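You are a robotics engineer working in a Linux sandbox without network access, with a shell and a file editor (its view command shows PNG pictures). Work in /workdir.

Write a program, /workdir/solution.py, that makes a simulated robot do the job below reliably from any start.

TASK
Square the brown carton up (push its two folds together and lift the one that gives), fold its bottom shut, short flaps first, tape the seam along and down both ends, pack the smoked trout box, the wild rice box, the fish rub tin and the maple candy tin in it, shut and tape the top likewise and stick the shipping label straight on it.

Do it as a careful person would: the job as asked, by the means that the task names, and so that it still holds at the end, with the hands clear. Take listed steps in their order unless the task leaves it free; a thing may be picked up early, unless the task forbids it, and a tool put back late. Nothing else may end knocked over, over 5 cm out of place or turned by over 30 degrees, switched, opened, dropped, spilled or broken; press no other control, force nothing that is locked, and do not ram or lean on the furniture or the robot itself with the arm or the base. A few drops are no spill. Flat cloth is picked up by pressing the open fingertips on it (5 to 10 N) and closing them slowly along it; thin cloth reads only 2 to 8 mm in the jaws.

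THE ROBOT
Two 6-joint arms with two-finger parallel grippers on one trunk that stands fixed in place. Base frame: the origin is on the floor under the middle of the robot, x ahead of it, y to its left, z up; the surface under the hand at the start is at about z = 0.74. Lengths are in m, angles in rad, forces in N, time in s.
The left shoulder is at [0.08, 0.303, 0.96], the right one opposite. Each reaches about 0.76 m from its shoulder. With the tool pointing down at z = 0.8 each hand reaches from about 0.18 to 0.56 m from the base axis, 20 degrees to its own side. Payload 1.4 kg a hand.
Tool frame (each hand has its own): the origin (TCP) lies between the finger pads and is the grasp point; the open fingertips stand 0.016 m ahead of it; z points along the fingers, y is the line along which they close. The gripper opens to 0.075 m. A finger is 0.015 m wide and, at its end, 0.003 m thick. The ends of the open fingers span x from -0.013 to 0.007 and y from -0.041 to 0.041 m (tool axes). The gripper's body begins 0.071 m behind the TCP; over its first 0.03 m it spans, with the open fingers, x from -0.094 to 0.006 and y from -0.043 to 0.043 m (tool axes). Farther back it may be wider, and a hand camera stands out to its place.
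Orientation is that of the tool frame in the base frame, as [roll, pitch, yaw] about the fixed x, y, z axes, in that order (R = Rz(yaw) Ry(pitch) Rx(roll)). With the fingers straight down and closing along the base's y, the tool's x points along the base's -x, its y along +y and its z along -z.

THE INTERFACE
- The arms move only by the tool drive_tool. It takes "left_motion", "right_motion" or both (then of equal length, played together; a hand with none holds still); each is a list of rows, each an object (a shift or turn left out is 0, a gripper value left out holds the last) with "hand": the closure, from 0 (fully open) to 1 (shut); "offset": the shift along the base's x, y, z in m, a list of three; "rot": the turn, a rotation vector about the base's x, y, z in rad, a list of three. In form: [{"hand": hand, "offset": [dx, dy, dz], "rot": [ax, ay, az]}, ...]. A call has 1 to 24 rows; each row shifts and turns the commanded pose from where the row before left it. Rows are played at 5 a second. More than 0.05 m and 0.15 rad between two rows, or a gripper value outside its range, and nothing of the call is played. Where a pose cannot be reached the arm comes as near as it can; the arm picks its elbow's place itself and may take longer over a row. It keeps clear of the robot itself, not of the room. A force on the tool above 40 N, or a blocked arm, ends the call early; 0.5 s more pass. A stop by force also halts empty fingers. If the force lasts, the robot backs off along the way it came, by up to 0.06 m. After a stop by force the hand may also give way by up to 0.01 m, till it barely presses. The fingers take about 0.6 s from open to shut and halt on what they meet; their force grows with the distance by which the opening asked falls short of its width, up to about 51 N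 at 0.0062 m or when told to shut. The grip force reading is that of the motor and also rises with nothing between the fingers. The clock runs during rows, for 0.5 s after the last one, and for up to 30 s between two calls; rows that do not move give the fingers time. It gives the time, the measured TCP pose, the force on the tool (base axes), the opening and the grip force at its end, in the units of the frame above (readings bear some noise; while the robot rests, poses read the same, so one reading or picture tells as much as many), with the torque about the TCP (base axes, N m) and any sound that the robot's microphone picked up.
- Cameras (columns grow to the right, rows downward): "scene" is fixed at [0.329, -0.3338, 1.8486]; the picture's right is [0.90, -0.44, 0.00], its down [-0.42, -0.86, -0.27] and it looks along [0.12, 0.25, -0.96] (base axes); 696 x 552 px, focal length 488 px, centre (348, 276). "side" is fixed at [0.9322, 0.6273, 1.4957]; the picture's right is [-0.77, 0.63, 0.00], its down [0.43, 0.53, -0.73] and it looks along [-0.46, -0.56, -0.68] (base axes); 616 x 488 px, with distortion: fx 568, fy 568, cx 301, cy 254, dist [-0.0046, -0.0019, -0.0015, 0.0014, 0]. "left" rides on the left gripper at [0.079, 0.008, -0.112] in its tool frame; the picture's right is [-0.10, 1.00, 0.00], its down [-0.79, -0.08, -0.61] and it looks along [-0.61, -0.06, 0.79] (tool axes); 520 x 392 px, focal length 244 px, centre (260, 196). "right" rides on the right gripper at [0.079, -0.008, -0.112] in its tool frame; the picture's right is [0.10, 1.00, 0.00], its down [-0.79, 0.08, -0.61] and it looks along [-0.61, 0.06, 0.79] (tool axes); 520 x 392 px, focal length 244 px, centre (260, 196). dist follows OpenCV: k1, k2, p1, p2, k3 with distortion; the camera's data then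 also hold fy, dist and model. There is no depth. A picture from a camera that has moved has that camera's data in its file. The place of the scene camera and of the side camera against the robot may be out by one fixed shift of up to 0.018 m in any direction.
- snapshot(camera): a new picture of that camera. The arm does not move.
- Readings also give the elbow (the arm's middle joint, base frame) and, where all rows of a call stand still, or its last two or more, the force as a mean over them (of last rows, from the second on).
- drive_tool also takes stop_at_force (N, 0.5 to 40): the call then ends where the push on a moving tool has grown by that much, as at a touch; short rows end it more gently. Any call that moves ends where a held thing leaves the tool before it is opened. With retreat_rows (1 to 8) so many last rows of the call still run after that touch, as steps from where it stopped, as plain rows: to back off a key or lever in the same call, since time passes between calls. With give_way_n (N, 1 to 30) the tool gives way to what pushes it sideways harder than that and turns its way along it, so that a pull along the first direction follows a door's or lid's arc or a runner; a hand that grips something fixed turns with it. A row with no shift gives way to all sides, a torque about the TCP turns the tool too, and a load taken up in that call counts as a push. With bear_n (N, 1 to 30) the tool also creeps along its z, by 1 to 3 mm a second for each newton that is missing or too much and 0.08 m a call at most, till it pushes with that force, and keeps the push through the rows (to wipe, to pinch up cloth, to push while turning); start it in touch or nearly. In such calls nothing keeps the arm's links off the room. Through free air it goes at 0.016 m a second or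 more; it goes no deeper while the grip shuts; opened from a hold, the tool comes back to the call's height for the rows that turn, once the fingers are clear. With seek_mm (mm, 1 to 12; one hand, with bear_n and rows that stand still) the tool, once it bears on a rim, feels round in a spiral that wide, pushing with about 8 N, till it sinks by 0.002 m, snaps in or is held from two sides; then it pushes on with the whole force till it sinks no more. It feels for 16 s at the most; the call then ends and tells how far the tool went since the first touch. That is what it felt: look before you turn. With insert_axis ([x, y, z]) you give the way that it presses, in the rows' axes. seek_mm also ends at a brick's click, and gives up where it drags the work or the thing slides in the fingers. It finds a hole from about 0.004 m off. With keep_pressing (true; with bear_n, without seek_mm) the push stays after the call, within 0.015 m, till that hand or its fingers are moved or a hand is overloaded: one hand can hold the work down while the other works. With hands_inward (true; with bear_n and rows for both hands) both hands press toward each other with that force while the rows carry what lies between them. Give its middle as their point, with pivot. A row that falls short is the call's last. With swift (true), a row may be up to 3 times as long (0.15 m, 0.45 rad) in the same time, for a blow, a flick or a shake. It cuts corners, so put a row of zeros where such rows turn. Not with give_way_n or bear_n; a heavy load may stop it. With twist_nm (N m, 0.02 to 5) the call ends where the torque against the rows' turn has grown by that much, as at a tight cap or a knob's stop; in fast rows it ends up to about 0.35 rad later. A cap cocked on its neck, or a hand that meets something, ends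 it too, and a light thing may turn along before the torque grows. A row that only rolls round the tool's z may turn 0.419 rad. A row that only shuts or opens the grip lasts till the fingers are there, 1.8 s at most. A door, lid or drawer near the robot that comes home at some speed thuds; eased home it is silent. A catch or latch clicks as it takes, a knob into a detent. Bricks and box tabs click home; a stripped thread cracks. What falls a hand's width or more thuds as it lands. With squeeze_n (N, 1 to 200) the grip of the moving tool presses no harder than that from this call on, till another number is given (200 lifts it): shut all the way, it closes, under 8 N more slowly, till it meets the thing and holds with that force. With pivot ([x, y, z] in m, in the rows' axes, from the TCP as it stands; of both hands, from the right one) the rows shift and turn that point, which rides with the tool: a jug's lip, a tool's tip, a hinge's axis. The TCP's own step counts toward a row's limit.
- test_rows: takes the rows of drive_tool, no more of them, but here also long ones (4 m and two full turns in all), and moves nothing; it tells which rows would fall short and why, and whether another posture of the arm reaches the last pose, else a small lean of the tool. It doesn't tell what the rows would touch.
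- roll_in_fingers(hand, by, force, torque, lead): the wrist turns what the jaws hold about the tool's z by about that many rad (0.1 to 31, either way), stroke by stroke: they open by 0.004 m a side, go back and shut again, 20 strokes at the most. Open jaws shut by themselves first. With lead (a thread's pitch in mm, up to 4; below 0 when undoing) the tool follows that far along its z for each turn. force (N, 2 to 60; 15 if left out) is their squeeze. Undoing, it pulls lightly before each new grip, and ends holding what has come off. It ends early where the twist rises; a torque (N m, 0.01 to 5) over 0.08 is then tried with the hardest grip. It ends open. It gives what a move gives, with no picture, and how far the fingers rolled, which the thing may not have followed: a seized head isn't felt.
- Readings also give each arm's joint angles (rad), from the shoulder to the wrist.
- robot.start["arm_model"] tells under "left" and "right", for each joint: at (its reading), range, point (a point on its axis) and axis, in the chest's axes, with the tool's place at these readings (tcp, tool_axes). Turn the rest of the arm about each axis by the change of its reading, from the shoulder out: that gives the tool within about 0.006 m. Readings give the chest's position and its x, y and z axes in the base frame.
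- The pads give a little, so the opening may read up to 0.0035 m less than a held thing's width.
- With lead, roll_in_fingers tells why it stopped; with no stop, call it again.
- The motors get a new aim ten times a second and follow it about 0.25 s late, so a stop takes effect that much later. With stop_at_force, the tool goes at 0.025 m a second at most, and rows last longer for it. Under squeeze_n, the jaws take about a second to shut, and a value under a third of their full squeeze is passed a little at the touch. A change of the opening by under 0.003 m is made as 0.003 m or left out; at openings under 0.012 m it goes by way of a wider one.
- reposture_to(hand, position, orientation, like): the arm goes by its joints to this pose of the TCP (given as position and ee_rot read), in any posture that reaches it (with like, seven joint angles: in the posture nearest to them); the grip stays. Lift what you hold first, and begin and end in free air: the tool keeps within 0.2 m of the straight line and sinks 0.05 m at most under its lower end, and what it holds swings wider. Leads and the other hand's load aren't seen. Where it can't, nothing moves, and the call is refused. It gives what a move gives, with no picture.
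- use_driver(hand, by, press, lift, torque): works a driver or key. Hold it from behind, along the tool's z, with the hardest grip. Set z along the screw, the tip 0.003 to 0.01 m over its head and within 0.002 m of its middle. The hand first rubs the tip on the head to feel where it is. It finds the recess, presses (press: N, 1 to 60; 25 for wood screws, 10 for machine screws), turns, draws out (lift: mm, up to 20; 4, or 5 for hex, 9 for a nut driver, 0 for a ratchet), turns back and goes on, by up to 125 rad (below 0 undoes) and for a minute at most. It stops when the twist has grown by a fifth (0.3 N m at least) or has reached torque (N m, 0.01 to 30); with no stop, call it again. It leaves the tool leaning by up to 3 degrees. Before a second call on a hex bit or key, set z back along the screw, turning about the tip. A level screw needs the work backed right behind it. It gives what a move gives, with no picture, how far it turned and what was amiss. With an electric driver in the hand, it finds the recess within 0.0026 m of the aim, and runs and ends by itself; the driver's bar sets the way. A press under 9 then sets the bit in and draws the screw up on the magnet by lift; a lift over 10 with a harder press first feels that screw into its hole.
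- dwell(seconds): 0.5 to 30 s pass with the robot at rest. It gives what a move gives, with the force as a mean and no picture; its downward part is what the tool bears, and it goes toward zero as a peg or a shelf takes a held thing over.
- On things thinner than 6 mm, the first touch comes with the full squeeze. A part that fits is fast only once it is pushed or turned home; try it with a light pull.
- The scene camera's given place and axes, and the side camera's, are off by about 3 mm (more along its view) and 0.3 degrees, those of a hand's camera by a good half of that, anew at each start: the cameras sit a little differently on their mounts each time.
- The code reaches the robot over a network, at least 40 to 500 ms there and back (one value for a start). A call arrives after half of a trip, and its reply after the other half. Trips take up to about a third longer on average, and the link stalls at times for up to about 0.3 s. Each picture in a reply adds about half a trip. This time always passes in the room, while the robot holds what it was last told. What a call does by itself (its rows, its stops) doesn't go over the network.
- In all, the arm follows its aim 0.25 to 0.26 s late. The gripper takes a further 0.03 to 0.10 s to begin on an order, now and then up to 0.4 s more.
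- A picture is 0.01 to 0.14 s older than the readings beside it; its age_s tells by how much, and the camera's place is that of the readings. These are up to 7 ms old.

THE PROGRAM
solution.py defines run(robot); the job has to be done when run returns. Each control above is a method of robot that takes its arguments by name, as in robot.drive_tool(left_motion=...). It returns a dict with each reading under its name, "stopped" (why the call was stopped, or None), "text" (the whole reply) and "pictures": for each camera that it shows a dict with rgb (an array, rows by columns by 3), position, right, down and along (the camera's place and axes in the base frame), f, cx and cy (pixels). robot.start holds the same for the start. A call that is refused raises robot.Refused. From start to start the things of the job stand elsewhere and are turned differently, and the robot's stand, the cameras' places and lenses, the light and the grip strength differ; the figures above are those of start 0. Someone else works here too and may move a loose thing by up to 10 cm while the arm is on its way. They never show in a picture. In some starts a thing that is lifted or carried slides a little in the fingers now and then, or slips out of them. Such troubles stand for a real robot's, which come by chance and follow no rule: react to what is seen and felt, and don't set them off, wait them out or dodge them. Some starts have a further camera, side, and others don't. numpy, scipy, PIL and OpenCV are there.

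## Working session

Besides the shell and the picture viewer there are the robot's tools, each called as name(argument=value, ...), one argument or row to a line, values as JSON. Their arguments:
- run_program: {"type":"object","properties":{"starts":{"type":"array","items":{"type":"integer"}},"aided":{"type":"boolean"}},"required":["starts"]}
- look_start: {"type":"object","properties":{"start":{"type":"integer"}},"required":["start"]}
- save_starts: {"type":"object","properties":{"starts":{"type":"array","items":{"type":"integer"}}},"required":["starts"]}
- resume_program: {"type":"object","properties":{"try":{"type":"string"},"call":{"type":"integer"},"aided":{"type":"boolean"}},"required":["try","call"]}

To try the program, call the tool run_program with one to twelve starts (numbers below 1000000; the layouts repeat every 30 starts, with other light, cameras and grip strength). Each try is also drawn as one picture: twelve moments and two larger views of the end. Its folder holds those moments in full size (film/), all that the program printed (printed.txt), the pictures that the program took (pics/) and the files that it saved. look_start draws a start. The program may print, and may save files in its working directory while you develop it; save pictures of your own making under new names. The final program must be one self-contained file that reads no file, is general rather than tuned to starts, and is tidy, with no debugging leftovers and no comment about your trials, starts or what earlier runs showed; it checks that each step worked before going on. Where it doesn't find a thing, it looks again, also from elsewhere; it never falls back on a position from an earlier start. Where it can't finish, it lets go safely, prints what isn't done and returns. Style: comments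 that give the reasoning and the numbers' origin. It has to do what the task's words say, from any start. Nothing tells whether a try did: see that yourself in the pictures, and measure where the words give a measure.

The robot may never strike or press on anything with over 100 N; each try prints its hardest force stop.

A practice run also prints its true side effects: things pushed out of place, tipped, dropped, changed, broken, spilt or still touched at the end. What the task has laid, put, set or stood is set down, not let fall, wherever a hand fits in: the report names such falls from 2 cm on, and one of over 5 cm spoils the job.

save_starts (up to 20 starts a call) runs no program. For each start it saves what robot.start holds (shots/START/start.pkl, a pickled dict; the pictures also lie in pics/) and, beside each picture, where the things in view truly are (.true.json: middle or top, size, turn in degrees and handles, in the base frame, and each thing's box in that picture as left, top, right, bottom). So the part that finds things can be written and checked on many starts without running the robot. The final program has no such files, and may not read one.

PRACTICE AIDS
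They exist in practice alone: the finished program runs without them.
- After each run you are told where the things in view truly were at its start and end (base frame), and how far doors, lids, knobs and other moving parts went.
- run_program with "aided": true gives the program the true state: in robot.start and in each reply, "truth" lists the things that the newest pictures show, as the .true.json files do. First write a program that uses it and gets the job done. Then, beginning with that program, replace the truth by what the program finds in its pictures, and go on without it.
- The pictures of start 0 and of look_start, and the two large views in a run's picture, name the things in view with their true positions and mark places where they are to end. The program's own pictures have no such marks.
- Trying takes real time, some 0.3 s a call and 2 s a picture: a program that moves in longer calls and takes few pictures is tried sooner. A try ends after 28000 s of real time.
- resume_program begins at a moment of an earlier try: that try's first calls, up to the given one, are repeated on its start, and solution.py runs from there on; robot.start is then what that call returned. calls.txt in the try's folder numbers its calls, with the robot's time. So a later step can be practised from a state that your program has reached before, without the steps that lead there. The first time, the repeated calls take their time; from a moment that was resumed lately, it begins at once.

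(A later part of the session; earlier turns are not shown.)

View /workdir/v/m1.png

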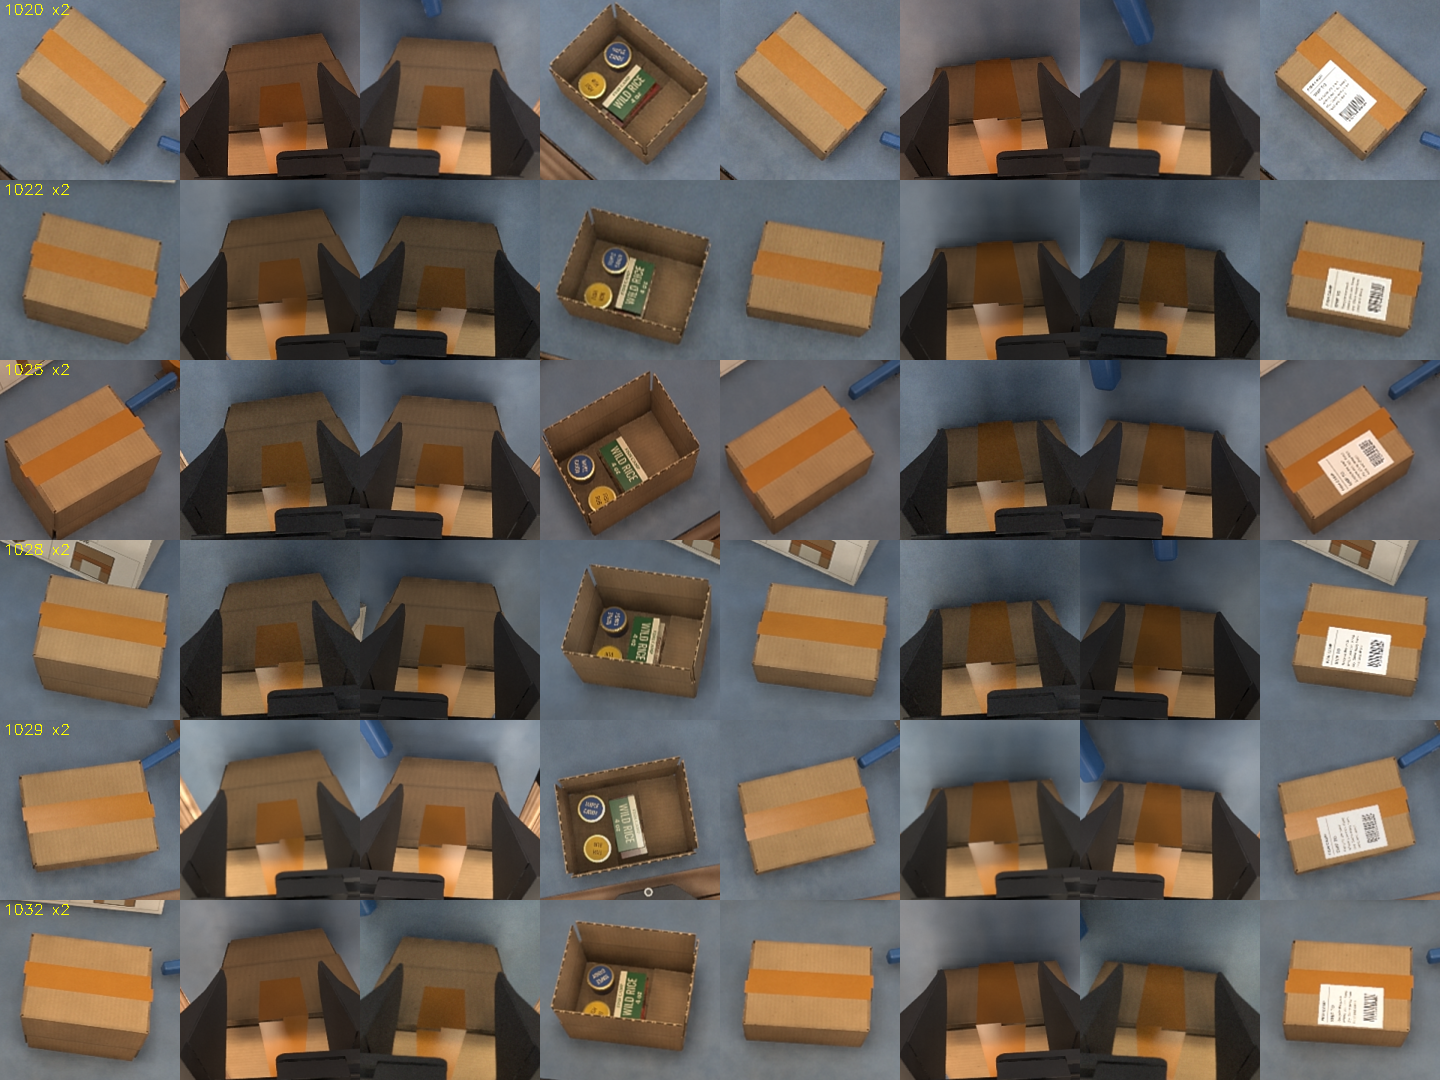

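View /workdir/v/m.png

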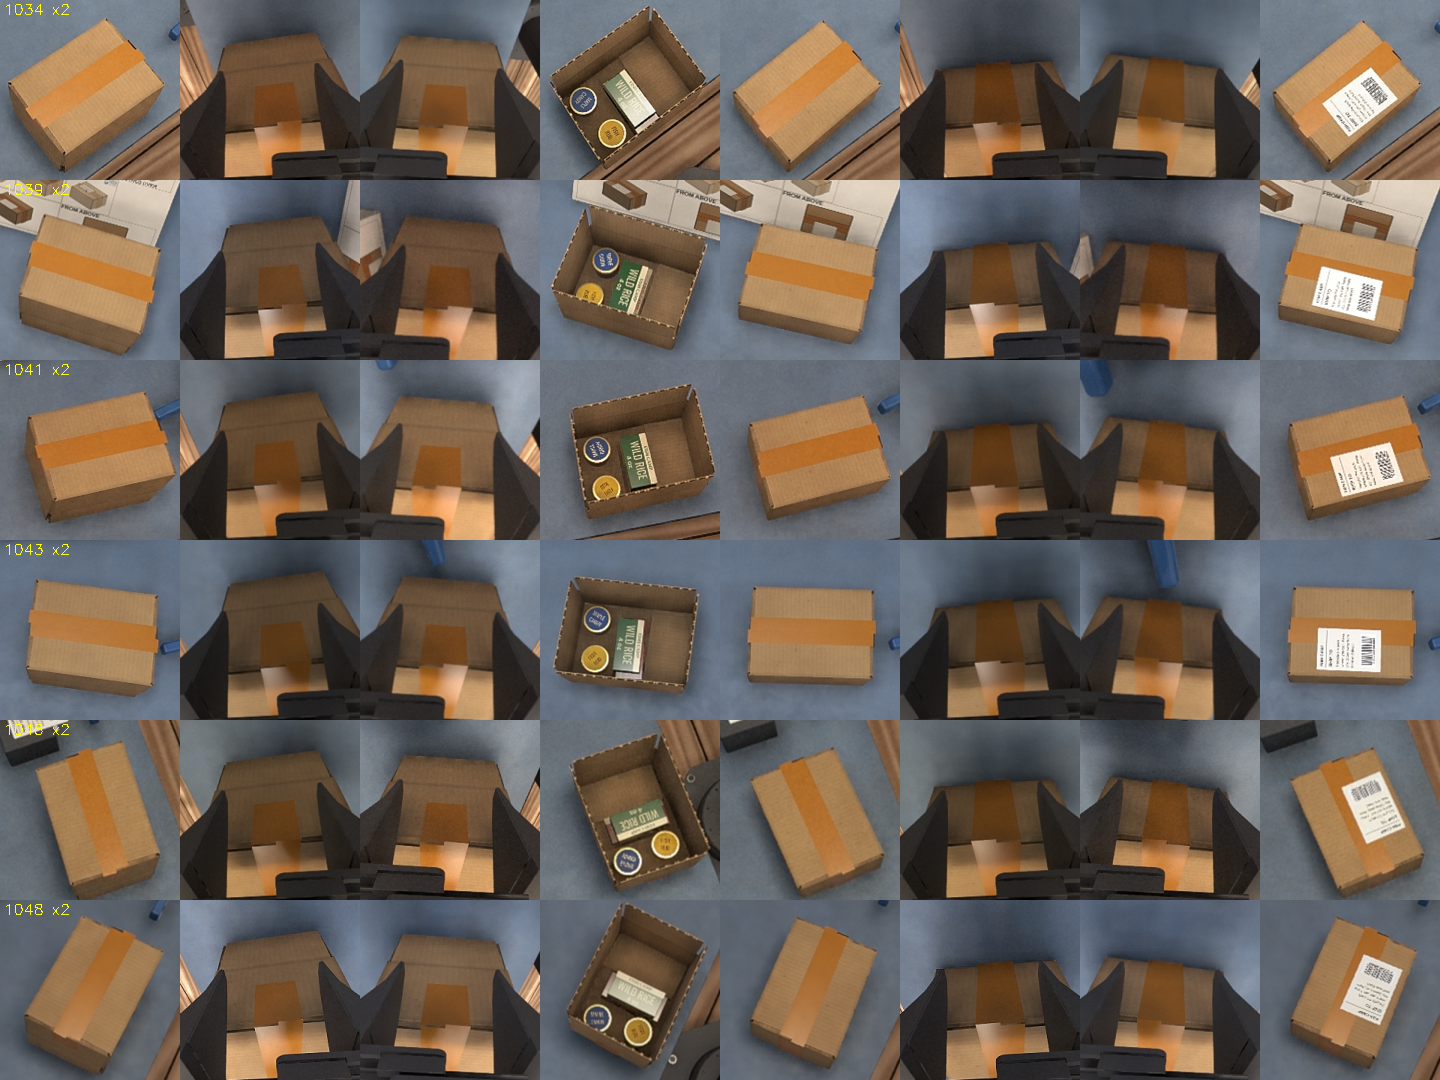

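```bash
cd /workdir; cmp solution.py old/sol124.py && echo same; wc -l solution.py; ls runs | grep '^124'; ls runs/124_start1032; cat runs/124_start1032/printed.txt | tail -30
```

```text
same
2473 solution.py
124_start1020
124_start1022
124_start1025
124_start1028
124_start1029
124_start1032
124_start1034
124_start1039
124_start1041
124_start1043
124_start1046
124_start1048
calls.txt
film
film.png
pics
printed.txt
solution.py
The carton is packed, taped and labelled.
```

```bash
cd /workdir; for d in runs/124_start*; do echo "$d calls=$(wc -l < $d/calls.txt) pics=$(ls $d/pics/*.png | wc -l)"; cat $d/printed.txt | head -20; done; head -20 runs/124_start1032/calls.txt
```

```text
runs/124_start1020 calls=597 pics=106
The carton is packed, taped and labelled.
runs/124_start1022 calls=633 pics=108
The carton is packed, taped and labelled.
runs/124_start1025 calls=653 pics=110
The carton is packed, taped and labelled.
runs/124_start1028 calls=632 pics=108
The carton is packed, taped and labelled.
runs/124_start1029 calls=626 pics=106
The carton is packed, taped and labelled.
runs/124_start1032 calls=685 pics=122
The carton is packed, taped and labelled.
runs/124_start1034 calls=661 pics=117
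The carton is packed, taped and labelled.
runs/124_start1039 calls=606 pics=112
The carton is packed, taped and labelled.
runs/124_start1041 calls=649 pics=110
The carton is packed, taped and labelled.
runs/124_start1043 calls=615 pics=106
The carton is packed, taped and labelled.
runs/124_start1046 calls=599 pics=108
The carton is packed, taped and labelled.
runs/124_start1048 calls=660 pics=119
The carton is packed, taped and labelled.
1 4.1 s drive_tool
2 4.3 s snapshot
3 9.2 s drive_tool
4 9.5 s snapshot
5 12.1 s drive_tool
6 12.3 s snapshot
7 15.8 s drive_tool
8 16.0 s snapshot
9 20.1 s drive_tool
10 20.3 s snapshot
11 26.0 s drive_tool
12 26.2 s snapshot
13 31.8 s drive_tool
14 32.0 s snapshot
15 37.8 s drive_tool
16 40.5 s drive_tool
17 40.7 s snapshot
18 44.5 s drive_tool
19 44.8 s snapshot
20 49.2 s drive_tool
```

```bash
cd /workdir; grep -n -i -E "stop|force" runs/124_start1032/calls.txt | head; for s in 1020 1032 1034 1048 1025 1041; do echo "== $s"; ls runs/124_start$s/pics/*.png | xargs -n1 basename | sed 's/.png//' | tr '\n' ' '; echo; done; cat runs/124_start1032/pics/$(ls runs/124_start1032/pics | grep json | sed -n 10p)
```

```text
== 1020
000_left 000_right 000_scene 000_side 002_scene 004_left 007_left 009_left 012_left 015_left 018_left 022_left 025_left 027_left 031_right 034_right 036_right 039_right 042_right 045_right 049_right 052_right 054_right 057_scene 058_scene 060_right 074_scene 075_scene 077_left 090_scene 096_left 109_scene 110_scene 113_scene 120_scene 124_scene 145_scene 146_scene 151_scene 168_scene 173_scene 200_scene 219_scene 238_scene 243_scene 244_scene 247_right 251_right 253_right 288_right 304_right 314_scene 315_scene 318_left 319_right 323_scene 328_scene 341_scene 346_scene 356_scene 357_scene 360_left 365_scene 373_scene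 374_scene 375_scene 377_left 383_scene 391_scene 392_scene 393_scene 395_left 401_scene 411_scene 412_scene 413_scene 417_left 422_scene 432_scene 433_scene 438_scene 462_scene 480_scene 498_scene 503_scene 504_scene 508_right 514_right 516_right 549_right 567_right 576_scene 577_scene 580_left 581_right 585_scene 586_scene 587_scene 590_right 595_scene 596_scene 613_scene 614_scene 621_scene 625_right 637_scene 
== 1032
000_left 000_right 000_scene 000_side 002_scene 004_left 007_left 010_left 012_left 015_left 018_left 022_left 025_left 027_left 031_right 034_right 036_right 039_right 042_right 045_right 049_right 052_right 054_right 057_scene 059_scene 063_right 079_scene 080_scene 084_right 100_scene 101_scene 104_left 116_scene 119_left 133_scene 136_left 150_scene 151_scene 156_scene 162_scene 167_scene 187_scene 188_scene 193_scene 211_scene 216_scene 239_scene 258_scene 277_scene 282_scene 283_scene 288_right 293_right 296_right 332_right 350_right 362_scene 363_scene 366_left 367_right 371_scene 376_scene 389_scene 394_scene 404_scene 405_scene 407_left 413_scene 423_scene 424_scene 425_scene 429_left 432_scene 433_scene 435_left 437_scene 438_scene 447_scene 457_scene 458_scene 459_scene 463_left 470_scene 480_scene 481_scene 482_scene 486_left 493_scene 494_scene 496_left 498_scene 499_scene 503_left 510_scene 522_scene 523_scene 528_scene 550_scene 568_scene 586_scene 590_scene 591_scene 594_right 600_right 603_right 637_right 654_right 664_scene 665_scene 668_left 669_right 673_scene 674_scene 675_scene 679_right 684_scene 685_scene 703_scene 704_scene 711_scene 713_right 726_scene 
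== 1034
000_left 000_right 000_scene 000_side 002_scene 004_left 007_left 009_left 012_left 015_left 018_left 022_left 025_left 027_left 031_right 034_right 036_right 039_right 042_right 045_right 049_right 052_right 054_right 057_scene 058_scene 060_right 075_scene 076_scene 081_left 095_scene 097_left 112_scene 114_left 120_left 135_scene 137_left 144_left 157_scene 159_left 161_scene 166_scene 172_scene 176_scene 196_scene 197_scene 200_scene 217_scene 222_scene 245_scene 264_scene 283_scene 287_scene 288_scene 291_right 295_right 297_right 331_right 348_right 358_scene 359_scene 362_left 363_right 367_scene 373_scene 386_scene 391_scene 401_scene 403_left 405_scene 407_left 413_scene 421_scene 422_scene 424_left 426_scene 430_left 435_scene 443_scene 444_scene 445_scene 447_left 454_scene 464_scene 465_scene 466_scene 468_left 475_scene 484_scene 485_scene 490_scene 514_scene 531_scene 549_scene 553_scene 554_scene 559_right 570_scene 574_right 580_right 582_right 615_right 633_right 642_scene 643_scene 646_left 647_right 651_scene 652_scene 653_scene 657_right 663_scene 664_scene 683_scene 684_scene 685_scene 689_right 702_scene 
== 1048
000_left 000_right 000_scene 000_side 003_scene 005_left 008_left 010_left 013_left 016_left 019_left 023_left 026_left 028_left 032_right 035_right 037_right 040_right 043_right 046_right 050_right 053_right 055_right 058_scene 059_scene 064_right 078_scene 079_scene 081_left 097_scene 101_left 114_scene 116_left 121_left 136_scene 138_left 145_left 158_scene 160_left 163_left 165_scene 170_scene 176_scene 181_scene 201_scene 202_scene 207_scene 225_scene 228_scene 252_scene 273_scene 292_scene 296_scene 297_scene 300_right 305_right 307_right 343_right 361_right 370_scene 371_scene 374_left 375_right 379_scene 384_scene 397_scene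 402_scene 412_scene 414_left 417_left 419_scene 423_left 428_scene 437_scene 438_scene 440_left 443_left 445_scene 449_left 455_scene 464_scene 465_scene 467_left 469_scene 472_left 479_scene 487_scene 488_scene 489_scene 493_left 498_scene 509_scene 510_scene 513_scene 536_scene 555_scene 573_scene 577_scene 578_scene 583_right 589_right 591_right 623_right 640_right 649_scene 650_scene 653_left 654_right 658_scene 659_scene 660_scene 662_right 669_scene 670_scene 685_scene 686_scene 687_scene 690_right 702_scene 
== 1025
000_left 000_right 000_scene 000_side 004_scene 006_left 009_left 011_left 014_left 017_left 020_left 024_left 027_left 029_left 033_right 036_right 038_right 041_right 044_right 047_right 051_right 054_right 056_right 059_scene 060_scene 064_right 081_scene 082_scene 084_left 098_scene 100_left 115_scene 119_left 134_scene 136_left 149_scene 150_scene 155_scene 161_scene 165_scene 185_scene 186_scene 189_scene 206_scene 211_scene 235_scene 254_scene 273_scene 277_scene 278_scene 283_right 287_right 290_right 325_right 341_right 352_scene 353_scene 356_left 357_right 361_scene 367_scene 380_scene 385_scene 395_scene 396_scene 401_left 407_scene 415_scene 416_scene 417_scene 421_left 426_scene 437_scene 438_scene 439_scene 441_left 448_scene 457_scene 458_scene 459_scene 461_left 468_scene 479_scene 480_scene 485_scene 509_scene 528_scene 547_scene 552_scene 553_scene 558_right 563_right 566_right 599_right 616_right 627_scene 628_scene 631_left 632_right 636_scene 637_scene 638_scene 641_right 648_scene 649_scene 667_scene 668_scene 675_scene 678_right 692_scene 
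== 1041
000_left 000_right 000_scene 000_side 002_scene 005_left 007_left 010_left 012_left 015_left 018_left 022_left 025_left 027_left 032_right 034_right 037_right 039_right 042_right 045_right 049_right 052_right 054_right 057_scene 058_scene 062_right 077_scene 078_scene 082_left 097_scene 101_left 117_scene 118_scene 125_scene 134_scene 140_scene 147_scene 151_scene 157_scene 161_scene 181_scene 182_scene 185_scene 202_scene 207_scene 232_scene 253_scene 271_scene 276_scene 277_scene 281_right 286_right 289_right 325_right 342_right 352_scene 353_scene 356_left 357_right 361_scene 366_scene 379_scene 384_scene 394_scene 395_scene 398_left 404_scene 414_scene 415_scene 416_scene 420_left 426_scene 437_scene 438_scene 439_scene 443_left 450_scene 460_scene 461_scene 462_scene 466_left 472_scene 483_scene 484_scene 489_scene 512_scene 532_scene 551_scene 555_scene 556_scene 561_right 567_right 570_right 603_right 621_right 630_scene 631_scene 634_left 635_right 639_scene 640_scene 641_scene 643_right 648_scene 649_scene 666_scene 667_scene 674_scene 677_right 690_scene 
{"position": [0.4292, 0.1331, 1.0375], "right": [0.994, -0.0782, 0.0757], "down": [-0.0899, -0.1978, 0.9761], "along": [-0.0613, -0.9771, -0.2036], "f": 243.8, "cx": 260.0, "cy": 196.0, "age_s": 0.026}
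```

```bash
cd /workdir; cat mp.py; grep -n "^def \|^class \|    def " solution.py
```

```text
# mp.py RUN_S cols scale x0,y0,x1,y1|- names...: montage of a try's own pictures -> v/m.png
import sys,glob,cv2,numpy as np
r,s=sys.argv[1].split('_'); cols,k=int(sys.argv[2]),float(sys.argv[3]); T=[]
for n in sys.argv[5:]:
    im=cv2.imread(glob.glob('/workdir/runs/%s_start%s/pics/%s*.png'%(r,s,n))[0])
    if sys.argv[4]!='-': a,b,c,d=map(int,sys.argv[4].split(',')); im=im[b:d,a:c]
    im=cv2.resize(im,None,fx=k,fy=k,interpolation=cv2.INTER_CUBIC); cv2.putText(im,n,(3,16),0,.6,(0,255,255),1); T.append(im)
h,w=max(t.shape[0] for t in T),max(t.shape[1] for t in T); T=[np.pad(t,((0,h-t.shape[0]),(0,w-t.shape[1]),(0,0))) for t in T]
T+=[0*T[0]]*(-len(T)%cols); cv2.imwrite('/workdir/v/m.png',np.vstack([np.hstack(T[i:i+cols]) for i in range(0,len(T),cols)]))
24:class Failed(Exception):
28:class Stopped(Failed):
32:def vec(*values):
36:def norm(v):
40:def unit(v):
44:def at_height(p, z):
48:def ahead(heading):
53:def heading_of(v):
57:def wrap(angle, period=360):
61:def spin(rotation_vector):
65:def rotvec(R):
69:def turn(axis, degrees):
73:def frame(z, x):
83:def down(yaw=0, pitch=0, roll=0):
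88:def tip_at(p, R, x=0.0, y=0.0):
93:def closure(opening):
113:def shoulder(hand):
117:def chain(hand, q):
128:def forward(hand, q):
132:def inverse(hand, p, R):
151:def joint_torques(hand, q, forces):
173:class Arm:
176:    def __init__(self, hand, reading):
186:    def update(self, reading):
193:    def restart(self):
199:    def take_stop(self):
204:    def take_back(self, steps, metres=math.inf, radians=math.inf):
212:    def find_command(self):
219:    def bearing(self, q):
223:    def pressing(self, q):
226:    def sag(self, q):
229:    def true_q(self):
232:    def pose(self):
236:    def lag(self):
240:    def plan(self):
243:    def carry(self, mass_at, weight):
247:    def aim(self, p, R, push):
273:    def margin(self, p, R):
283:    def leaned(self, p, R):
288:    def raised(self, p, R, grip=None):
292:    def rise(self, z):
295:    def swing(self, *goals):
307:class Rig:
310:    def __init__(self, robot):
319:    def call(self, control, **arguments):
329:    def move(self, left=None, right=None, step=0.03, swivel=0.11, hold=0, jolts=1):
369:    def play(self, plans):
374:        def add(row, source):
413:    def travel(self, left=None, right=None):
417:    def settle(self, *hands):
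433:    def reach(self, step=0.015, **ways):
444:    def park(self, *hands):
454:    def look(self, camera="scene"):
460:class View:
463:    def __init__(self, picture, arm, table_colour):
475:    def place(self, error, offsets=None, shift=None):
483:    def corrected(self, error, arm):
487:    def project(self, points):
491:    def bearings(self, pixels):
496:    def on_plane(self, pixels, z):
512:def level(yaw, dip, roll):
527:def lookout(hand, p, R):
532:def features(view):
544:def matches(view_a, found_a, view_b, found_b):
565:def tracks(views):
580:def adjust(views):
594:    def errors(x):
599:    def misses(x, weight):
612:    def residuals(x, trust, weight):
633:def calibrate(rig):
680:def log_colours(view, blur=1.0):
685:def table_samples(view, logs):
692:def blueness(logs):
696:def table_colour(views):
702:class Colours:
705:    def __init__(self, view):
733:def sample(image, pixels):
738:def block(half_x, half_y, bottom, top):
742:def drum(radius, bottom, top):
746:def is_tin(good):
750:def shape_of(good):
763:def placed(shape, x, y, heading):
768:def put(shape, place):
772:def outline(view, solids):
784:def covered(view, image, solids):
789:def share(view, image, solids):
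795:def climb(score, start, steps, halvings=5):
810:def fit_shape(view, evidence, shape, seed, headings):
814:    def score(pose):
822:def blobs(view, mask, z, least, gap=0.012):
835:def evidence_of(colours, good):
841:def spot_good(view, good, gun, shapes=None):
855:def postures(good):
862:def posture_of(views, good, near):
872:        def score(pose):
880:def belongs_to_gun(view, colours, place, gun):
890:def spot_gun(view):
906:def spot_label(view):
922:def table_in_view(colours):
933:def spot_flat(view):
943:            def slots(heading):
953:def lying_tube(slant):
959:def standing(rim, angles, skew=0.0):
973:def shut(top):
977:def fit_carton(view, shape, guess, extras=(), spreads=(), reach=0.12):
988:    def score(x):
1000:def see_from_beside(rig, hand):
1009:def see_carton(rig, shape, guess, least, extras=(), spreads=(), hand="right"):
1017:def lookout_over(hand, p):
1025:def find(rig, what, spot, hand, near=(), view=None):
1039:def still_there(rig, shape, place, camera="scene"):
1076:def cells(points):
1080:def footprint(solids):
1087:def gaps_to(mask):
1092:def room(gaps, p, heading, discs):
1098:class Bench:
1101:    def __init__(self, views, flat, gun, label, goods):
1116:    def solids_of_goods(self, but=None):
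1119:    def gaps(self, solids):
1122:    def flat_moves(self):
1141:    def flat_sweep(self):
1152:    def gun_stand(self, arm):
1186:def half_between_hands(flat, hands):
1191:def gun_hold(place, taping, pitch=12):
1208:def holds_of(good, place, packing):
1221:def tool_on(good, place, hold):
1227:def room_for_hold(arm, gaps, good, place, hold):
1240:def best_hold(arm, bench, good, place, packing):
1247:def discs_of(good):
1252:def spot_for(arm, bench, good, hold, keep_out):
1276:def survey(rig):
1287:def taping_hold(arm, gun):
1294:def carrying_pitch(arm, *places):
1301:def drag_gun(rig, bench):
1306:    def merit(shift):
1316:    def fingertips(p, push=ZERO):
1328:def take_gun(rig, bench, goal=None):
1362:def has_gun(rig):
1366:def let_go(rig, hand, opening):
1374:def set_down(rig, hand, p, R, opening, over=0.14):
1392:def lies_at(place, goal):
1396:def move_gun(rig, bench, goal):
1407:def lay_gun_ready(rig, bench):
1412:def look_at_goods(rig, bench):
1419:def take_good(rig, bench, good, hold):
1443:def has_good(rig, good):
1447:def lay_flat(rig, bench, good):
1464:        def fingertips(along, over_top):
1477:def set_goods_aside(rig, bench, keep_out):
1501:def clear_table(rig, bench):
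1505:def at_edges(rig, middle, heading, half, forward_by, up=0.0, push=0.0):
1517:def together(*steps):
1521:def slide_flat(rig, start, end, hands):
1528:    def fingers(f, gap=0.0, up=0.0, push=0.0):
1543:def place_flat(rig, bench):
1555:class Box:
1558:    def __init__(self, place, height):
1562:    def at(self, across=0.0, along=0.0, up=0.0):
1566:def open_folds(rig, flat, opening, slack):
1578:    def stop(back=0.0, up=0.0, push=0.0):
1582:    def lifter(angle, radius, push=0.0, lift=0.0, up=0.0):
1587:    def stop_holds():
1626:def see_lying(rig, guess):
1636:def square_up(rig, bench):
1647:def stand_up(rig, bench):
1651:    def hand(foot, heading, tilt, bend, back=0.0):
1690:def has_card(arm):
1702:class Flap:
1705:    def __init__(self, box, name, hand, pitch, shift=0.0):
1715:    def pinch(self, grip, up=0.0, angle=0.0, skew=0.0):
1719:    def push(self, angle, lean, radius, force=0.0, up=0.0, opening=0.055):
1729:    def under(self, arm):
1736:    def astride(self, up, opening, outside, press=0.0):
1743:def see_open(rig, guess, rim, angles=(0, 0, 0, 0), least=0.55):
1751:def see_shut(rig, guess, top, hand="right"):
1758:def carry_by_flaps(rig, bench, rim, goal):
1764:    def pinches(place, skew, grip, up=0.0):
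1796:def fold_short_flaps(rig, box):
1805:    def back_off(arm, flap, up):
1819:    def hold(up, outside, press=0.0, back=0.0):
1833:def see_while_held(rig, bench, rim, near, far):
1840:class LongFlap(Flap):
1846:    def __init__(self, box, name):
1856:    def pad(self, angle, force=0.0, up=0.0):
1859:    def press_over(self, rig, rest, with_counter):
1885:def fold_far_flap(rig, box, rest):
1893:    def with_counter(way):
1905:def fold_near_flap(rig, box, rest):
1909:    def hook(across, up, push=ZERO):
1912:    def with_counter(way):
1928:def hold_seam(rig, bench, rim):
1934:    def press(up, force=0.0):
1951:def fold_shut(rig, bench, rim):
1974:def gun_at(box, along, up, slope, forward_push=0.0, up_push=0.0):
1982:def gun_seat(rig):
1996:    def misses(x):
2007:def beside_carton(bench):
2011:def fetch_gun(rig, bench):
2013:    def straight_seat():
2033:def feel_slide(rig, bench):
2046:def lay_gun_down(rig, bench):
2055:def fingertip(box, across, along, up, press=0.0):
2061:def fingertip_way_in(box):
2065:def lay_tape(rig, bench, box, aside):
2071:    def roll(*pose, left=None, hold=0):
2127:def use_gun(rig, bench, box, aside):
2144:def tape_contrast(view, box, points):
2156:def is_taped(rig, box):
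2172:def tape_seam(rig, bench, rim):
2186:def shut_bottom(rig, bench):
2190:def tape_bottom(rig, bench):
2194:def shut_top(rig, bench):
2198:def tape_top(rig, bench):
2204:def turn_over(rig, bench):
2209:    def clamp(place, height, roll, push=0.0, gap=0.0):
2252:def put_inside(rig, bench, good):
2280:def is_packed(rig, bench, good, released):
2287:def pack(rig, bench):
2308:def label_tool(p, heading, dip):
2314:def take_label(rig, bench):
2342:def paper_on(view, top):
2351:def is_labelled(view, bare, place, top):
2361:def stick_label(rig, bench):
2365:    def see():
2369:    def held(along, up, dip=25):
2407:def put_gun_back(rig, bench):
2415:    def pusher(along, up=0.0):
2437:def withdraw(rig):
2452:def perform(step, rig, bench):
2462:def run(robot):
```

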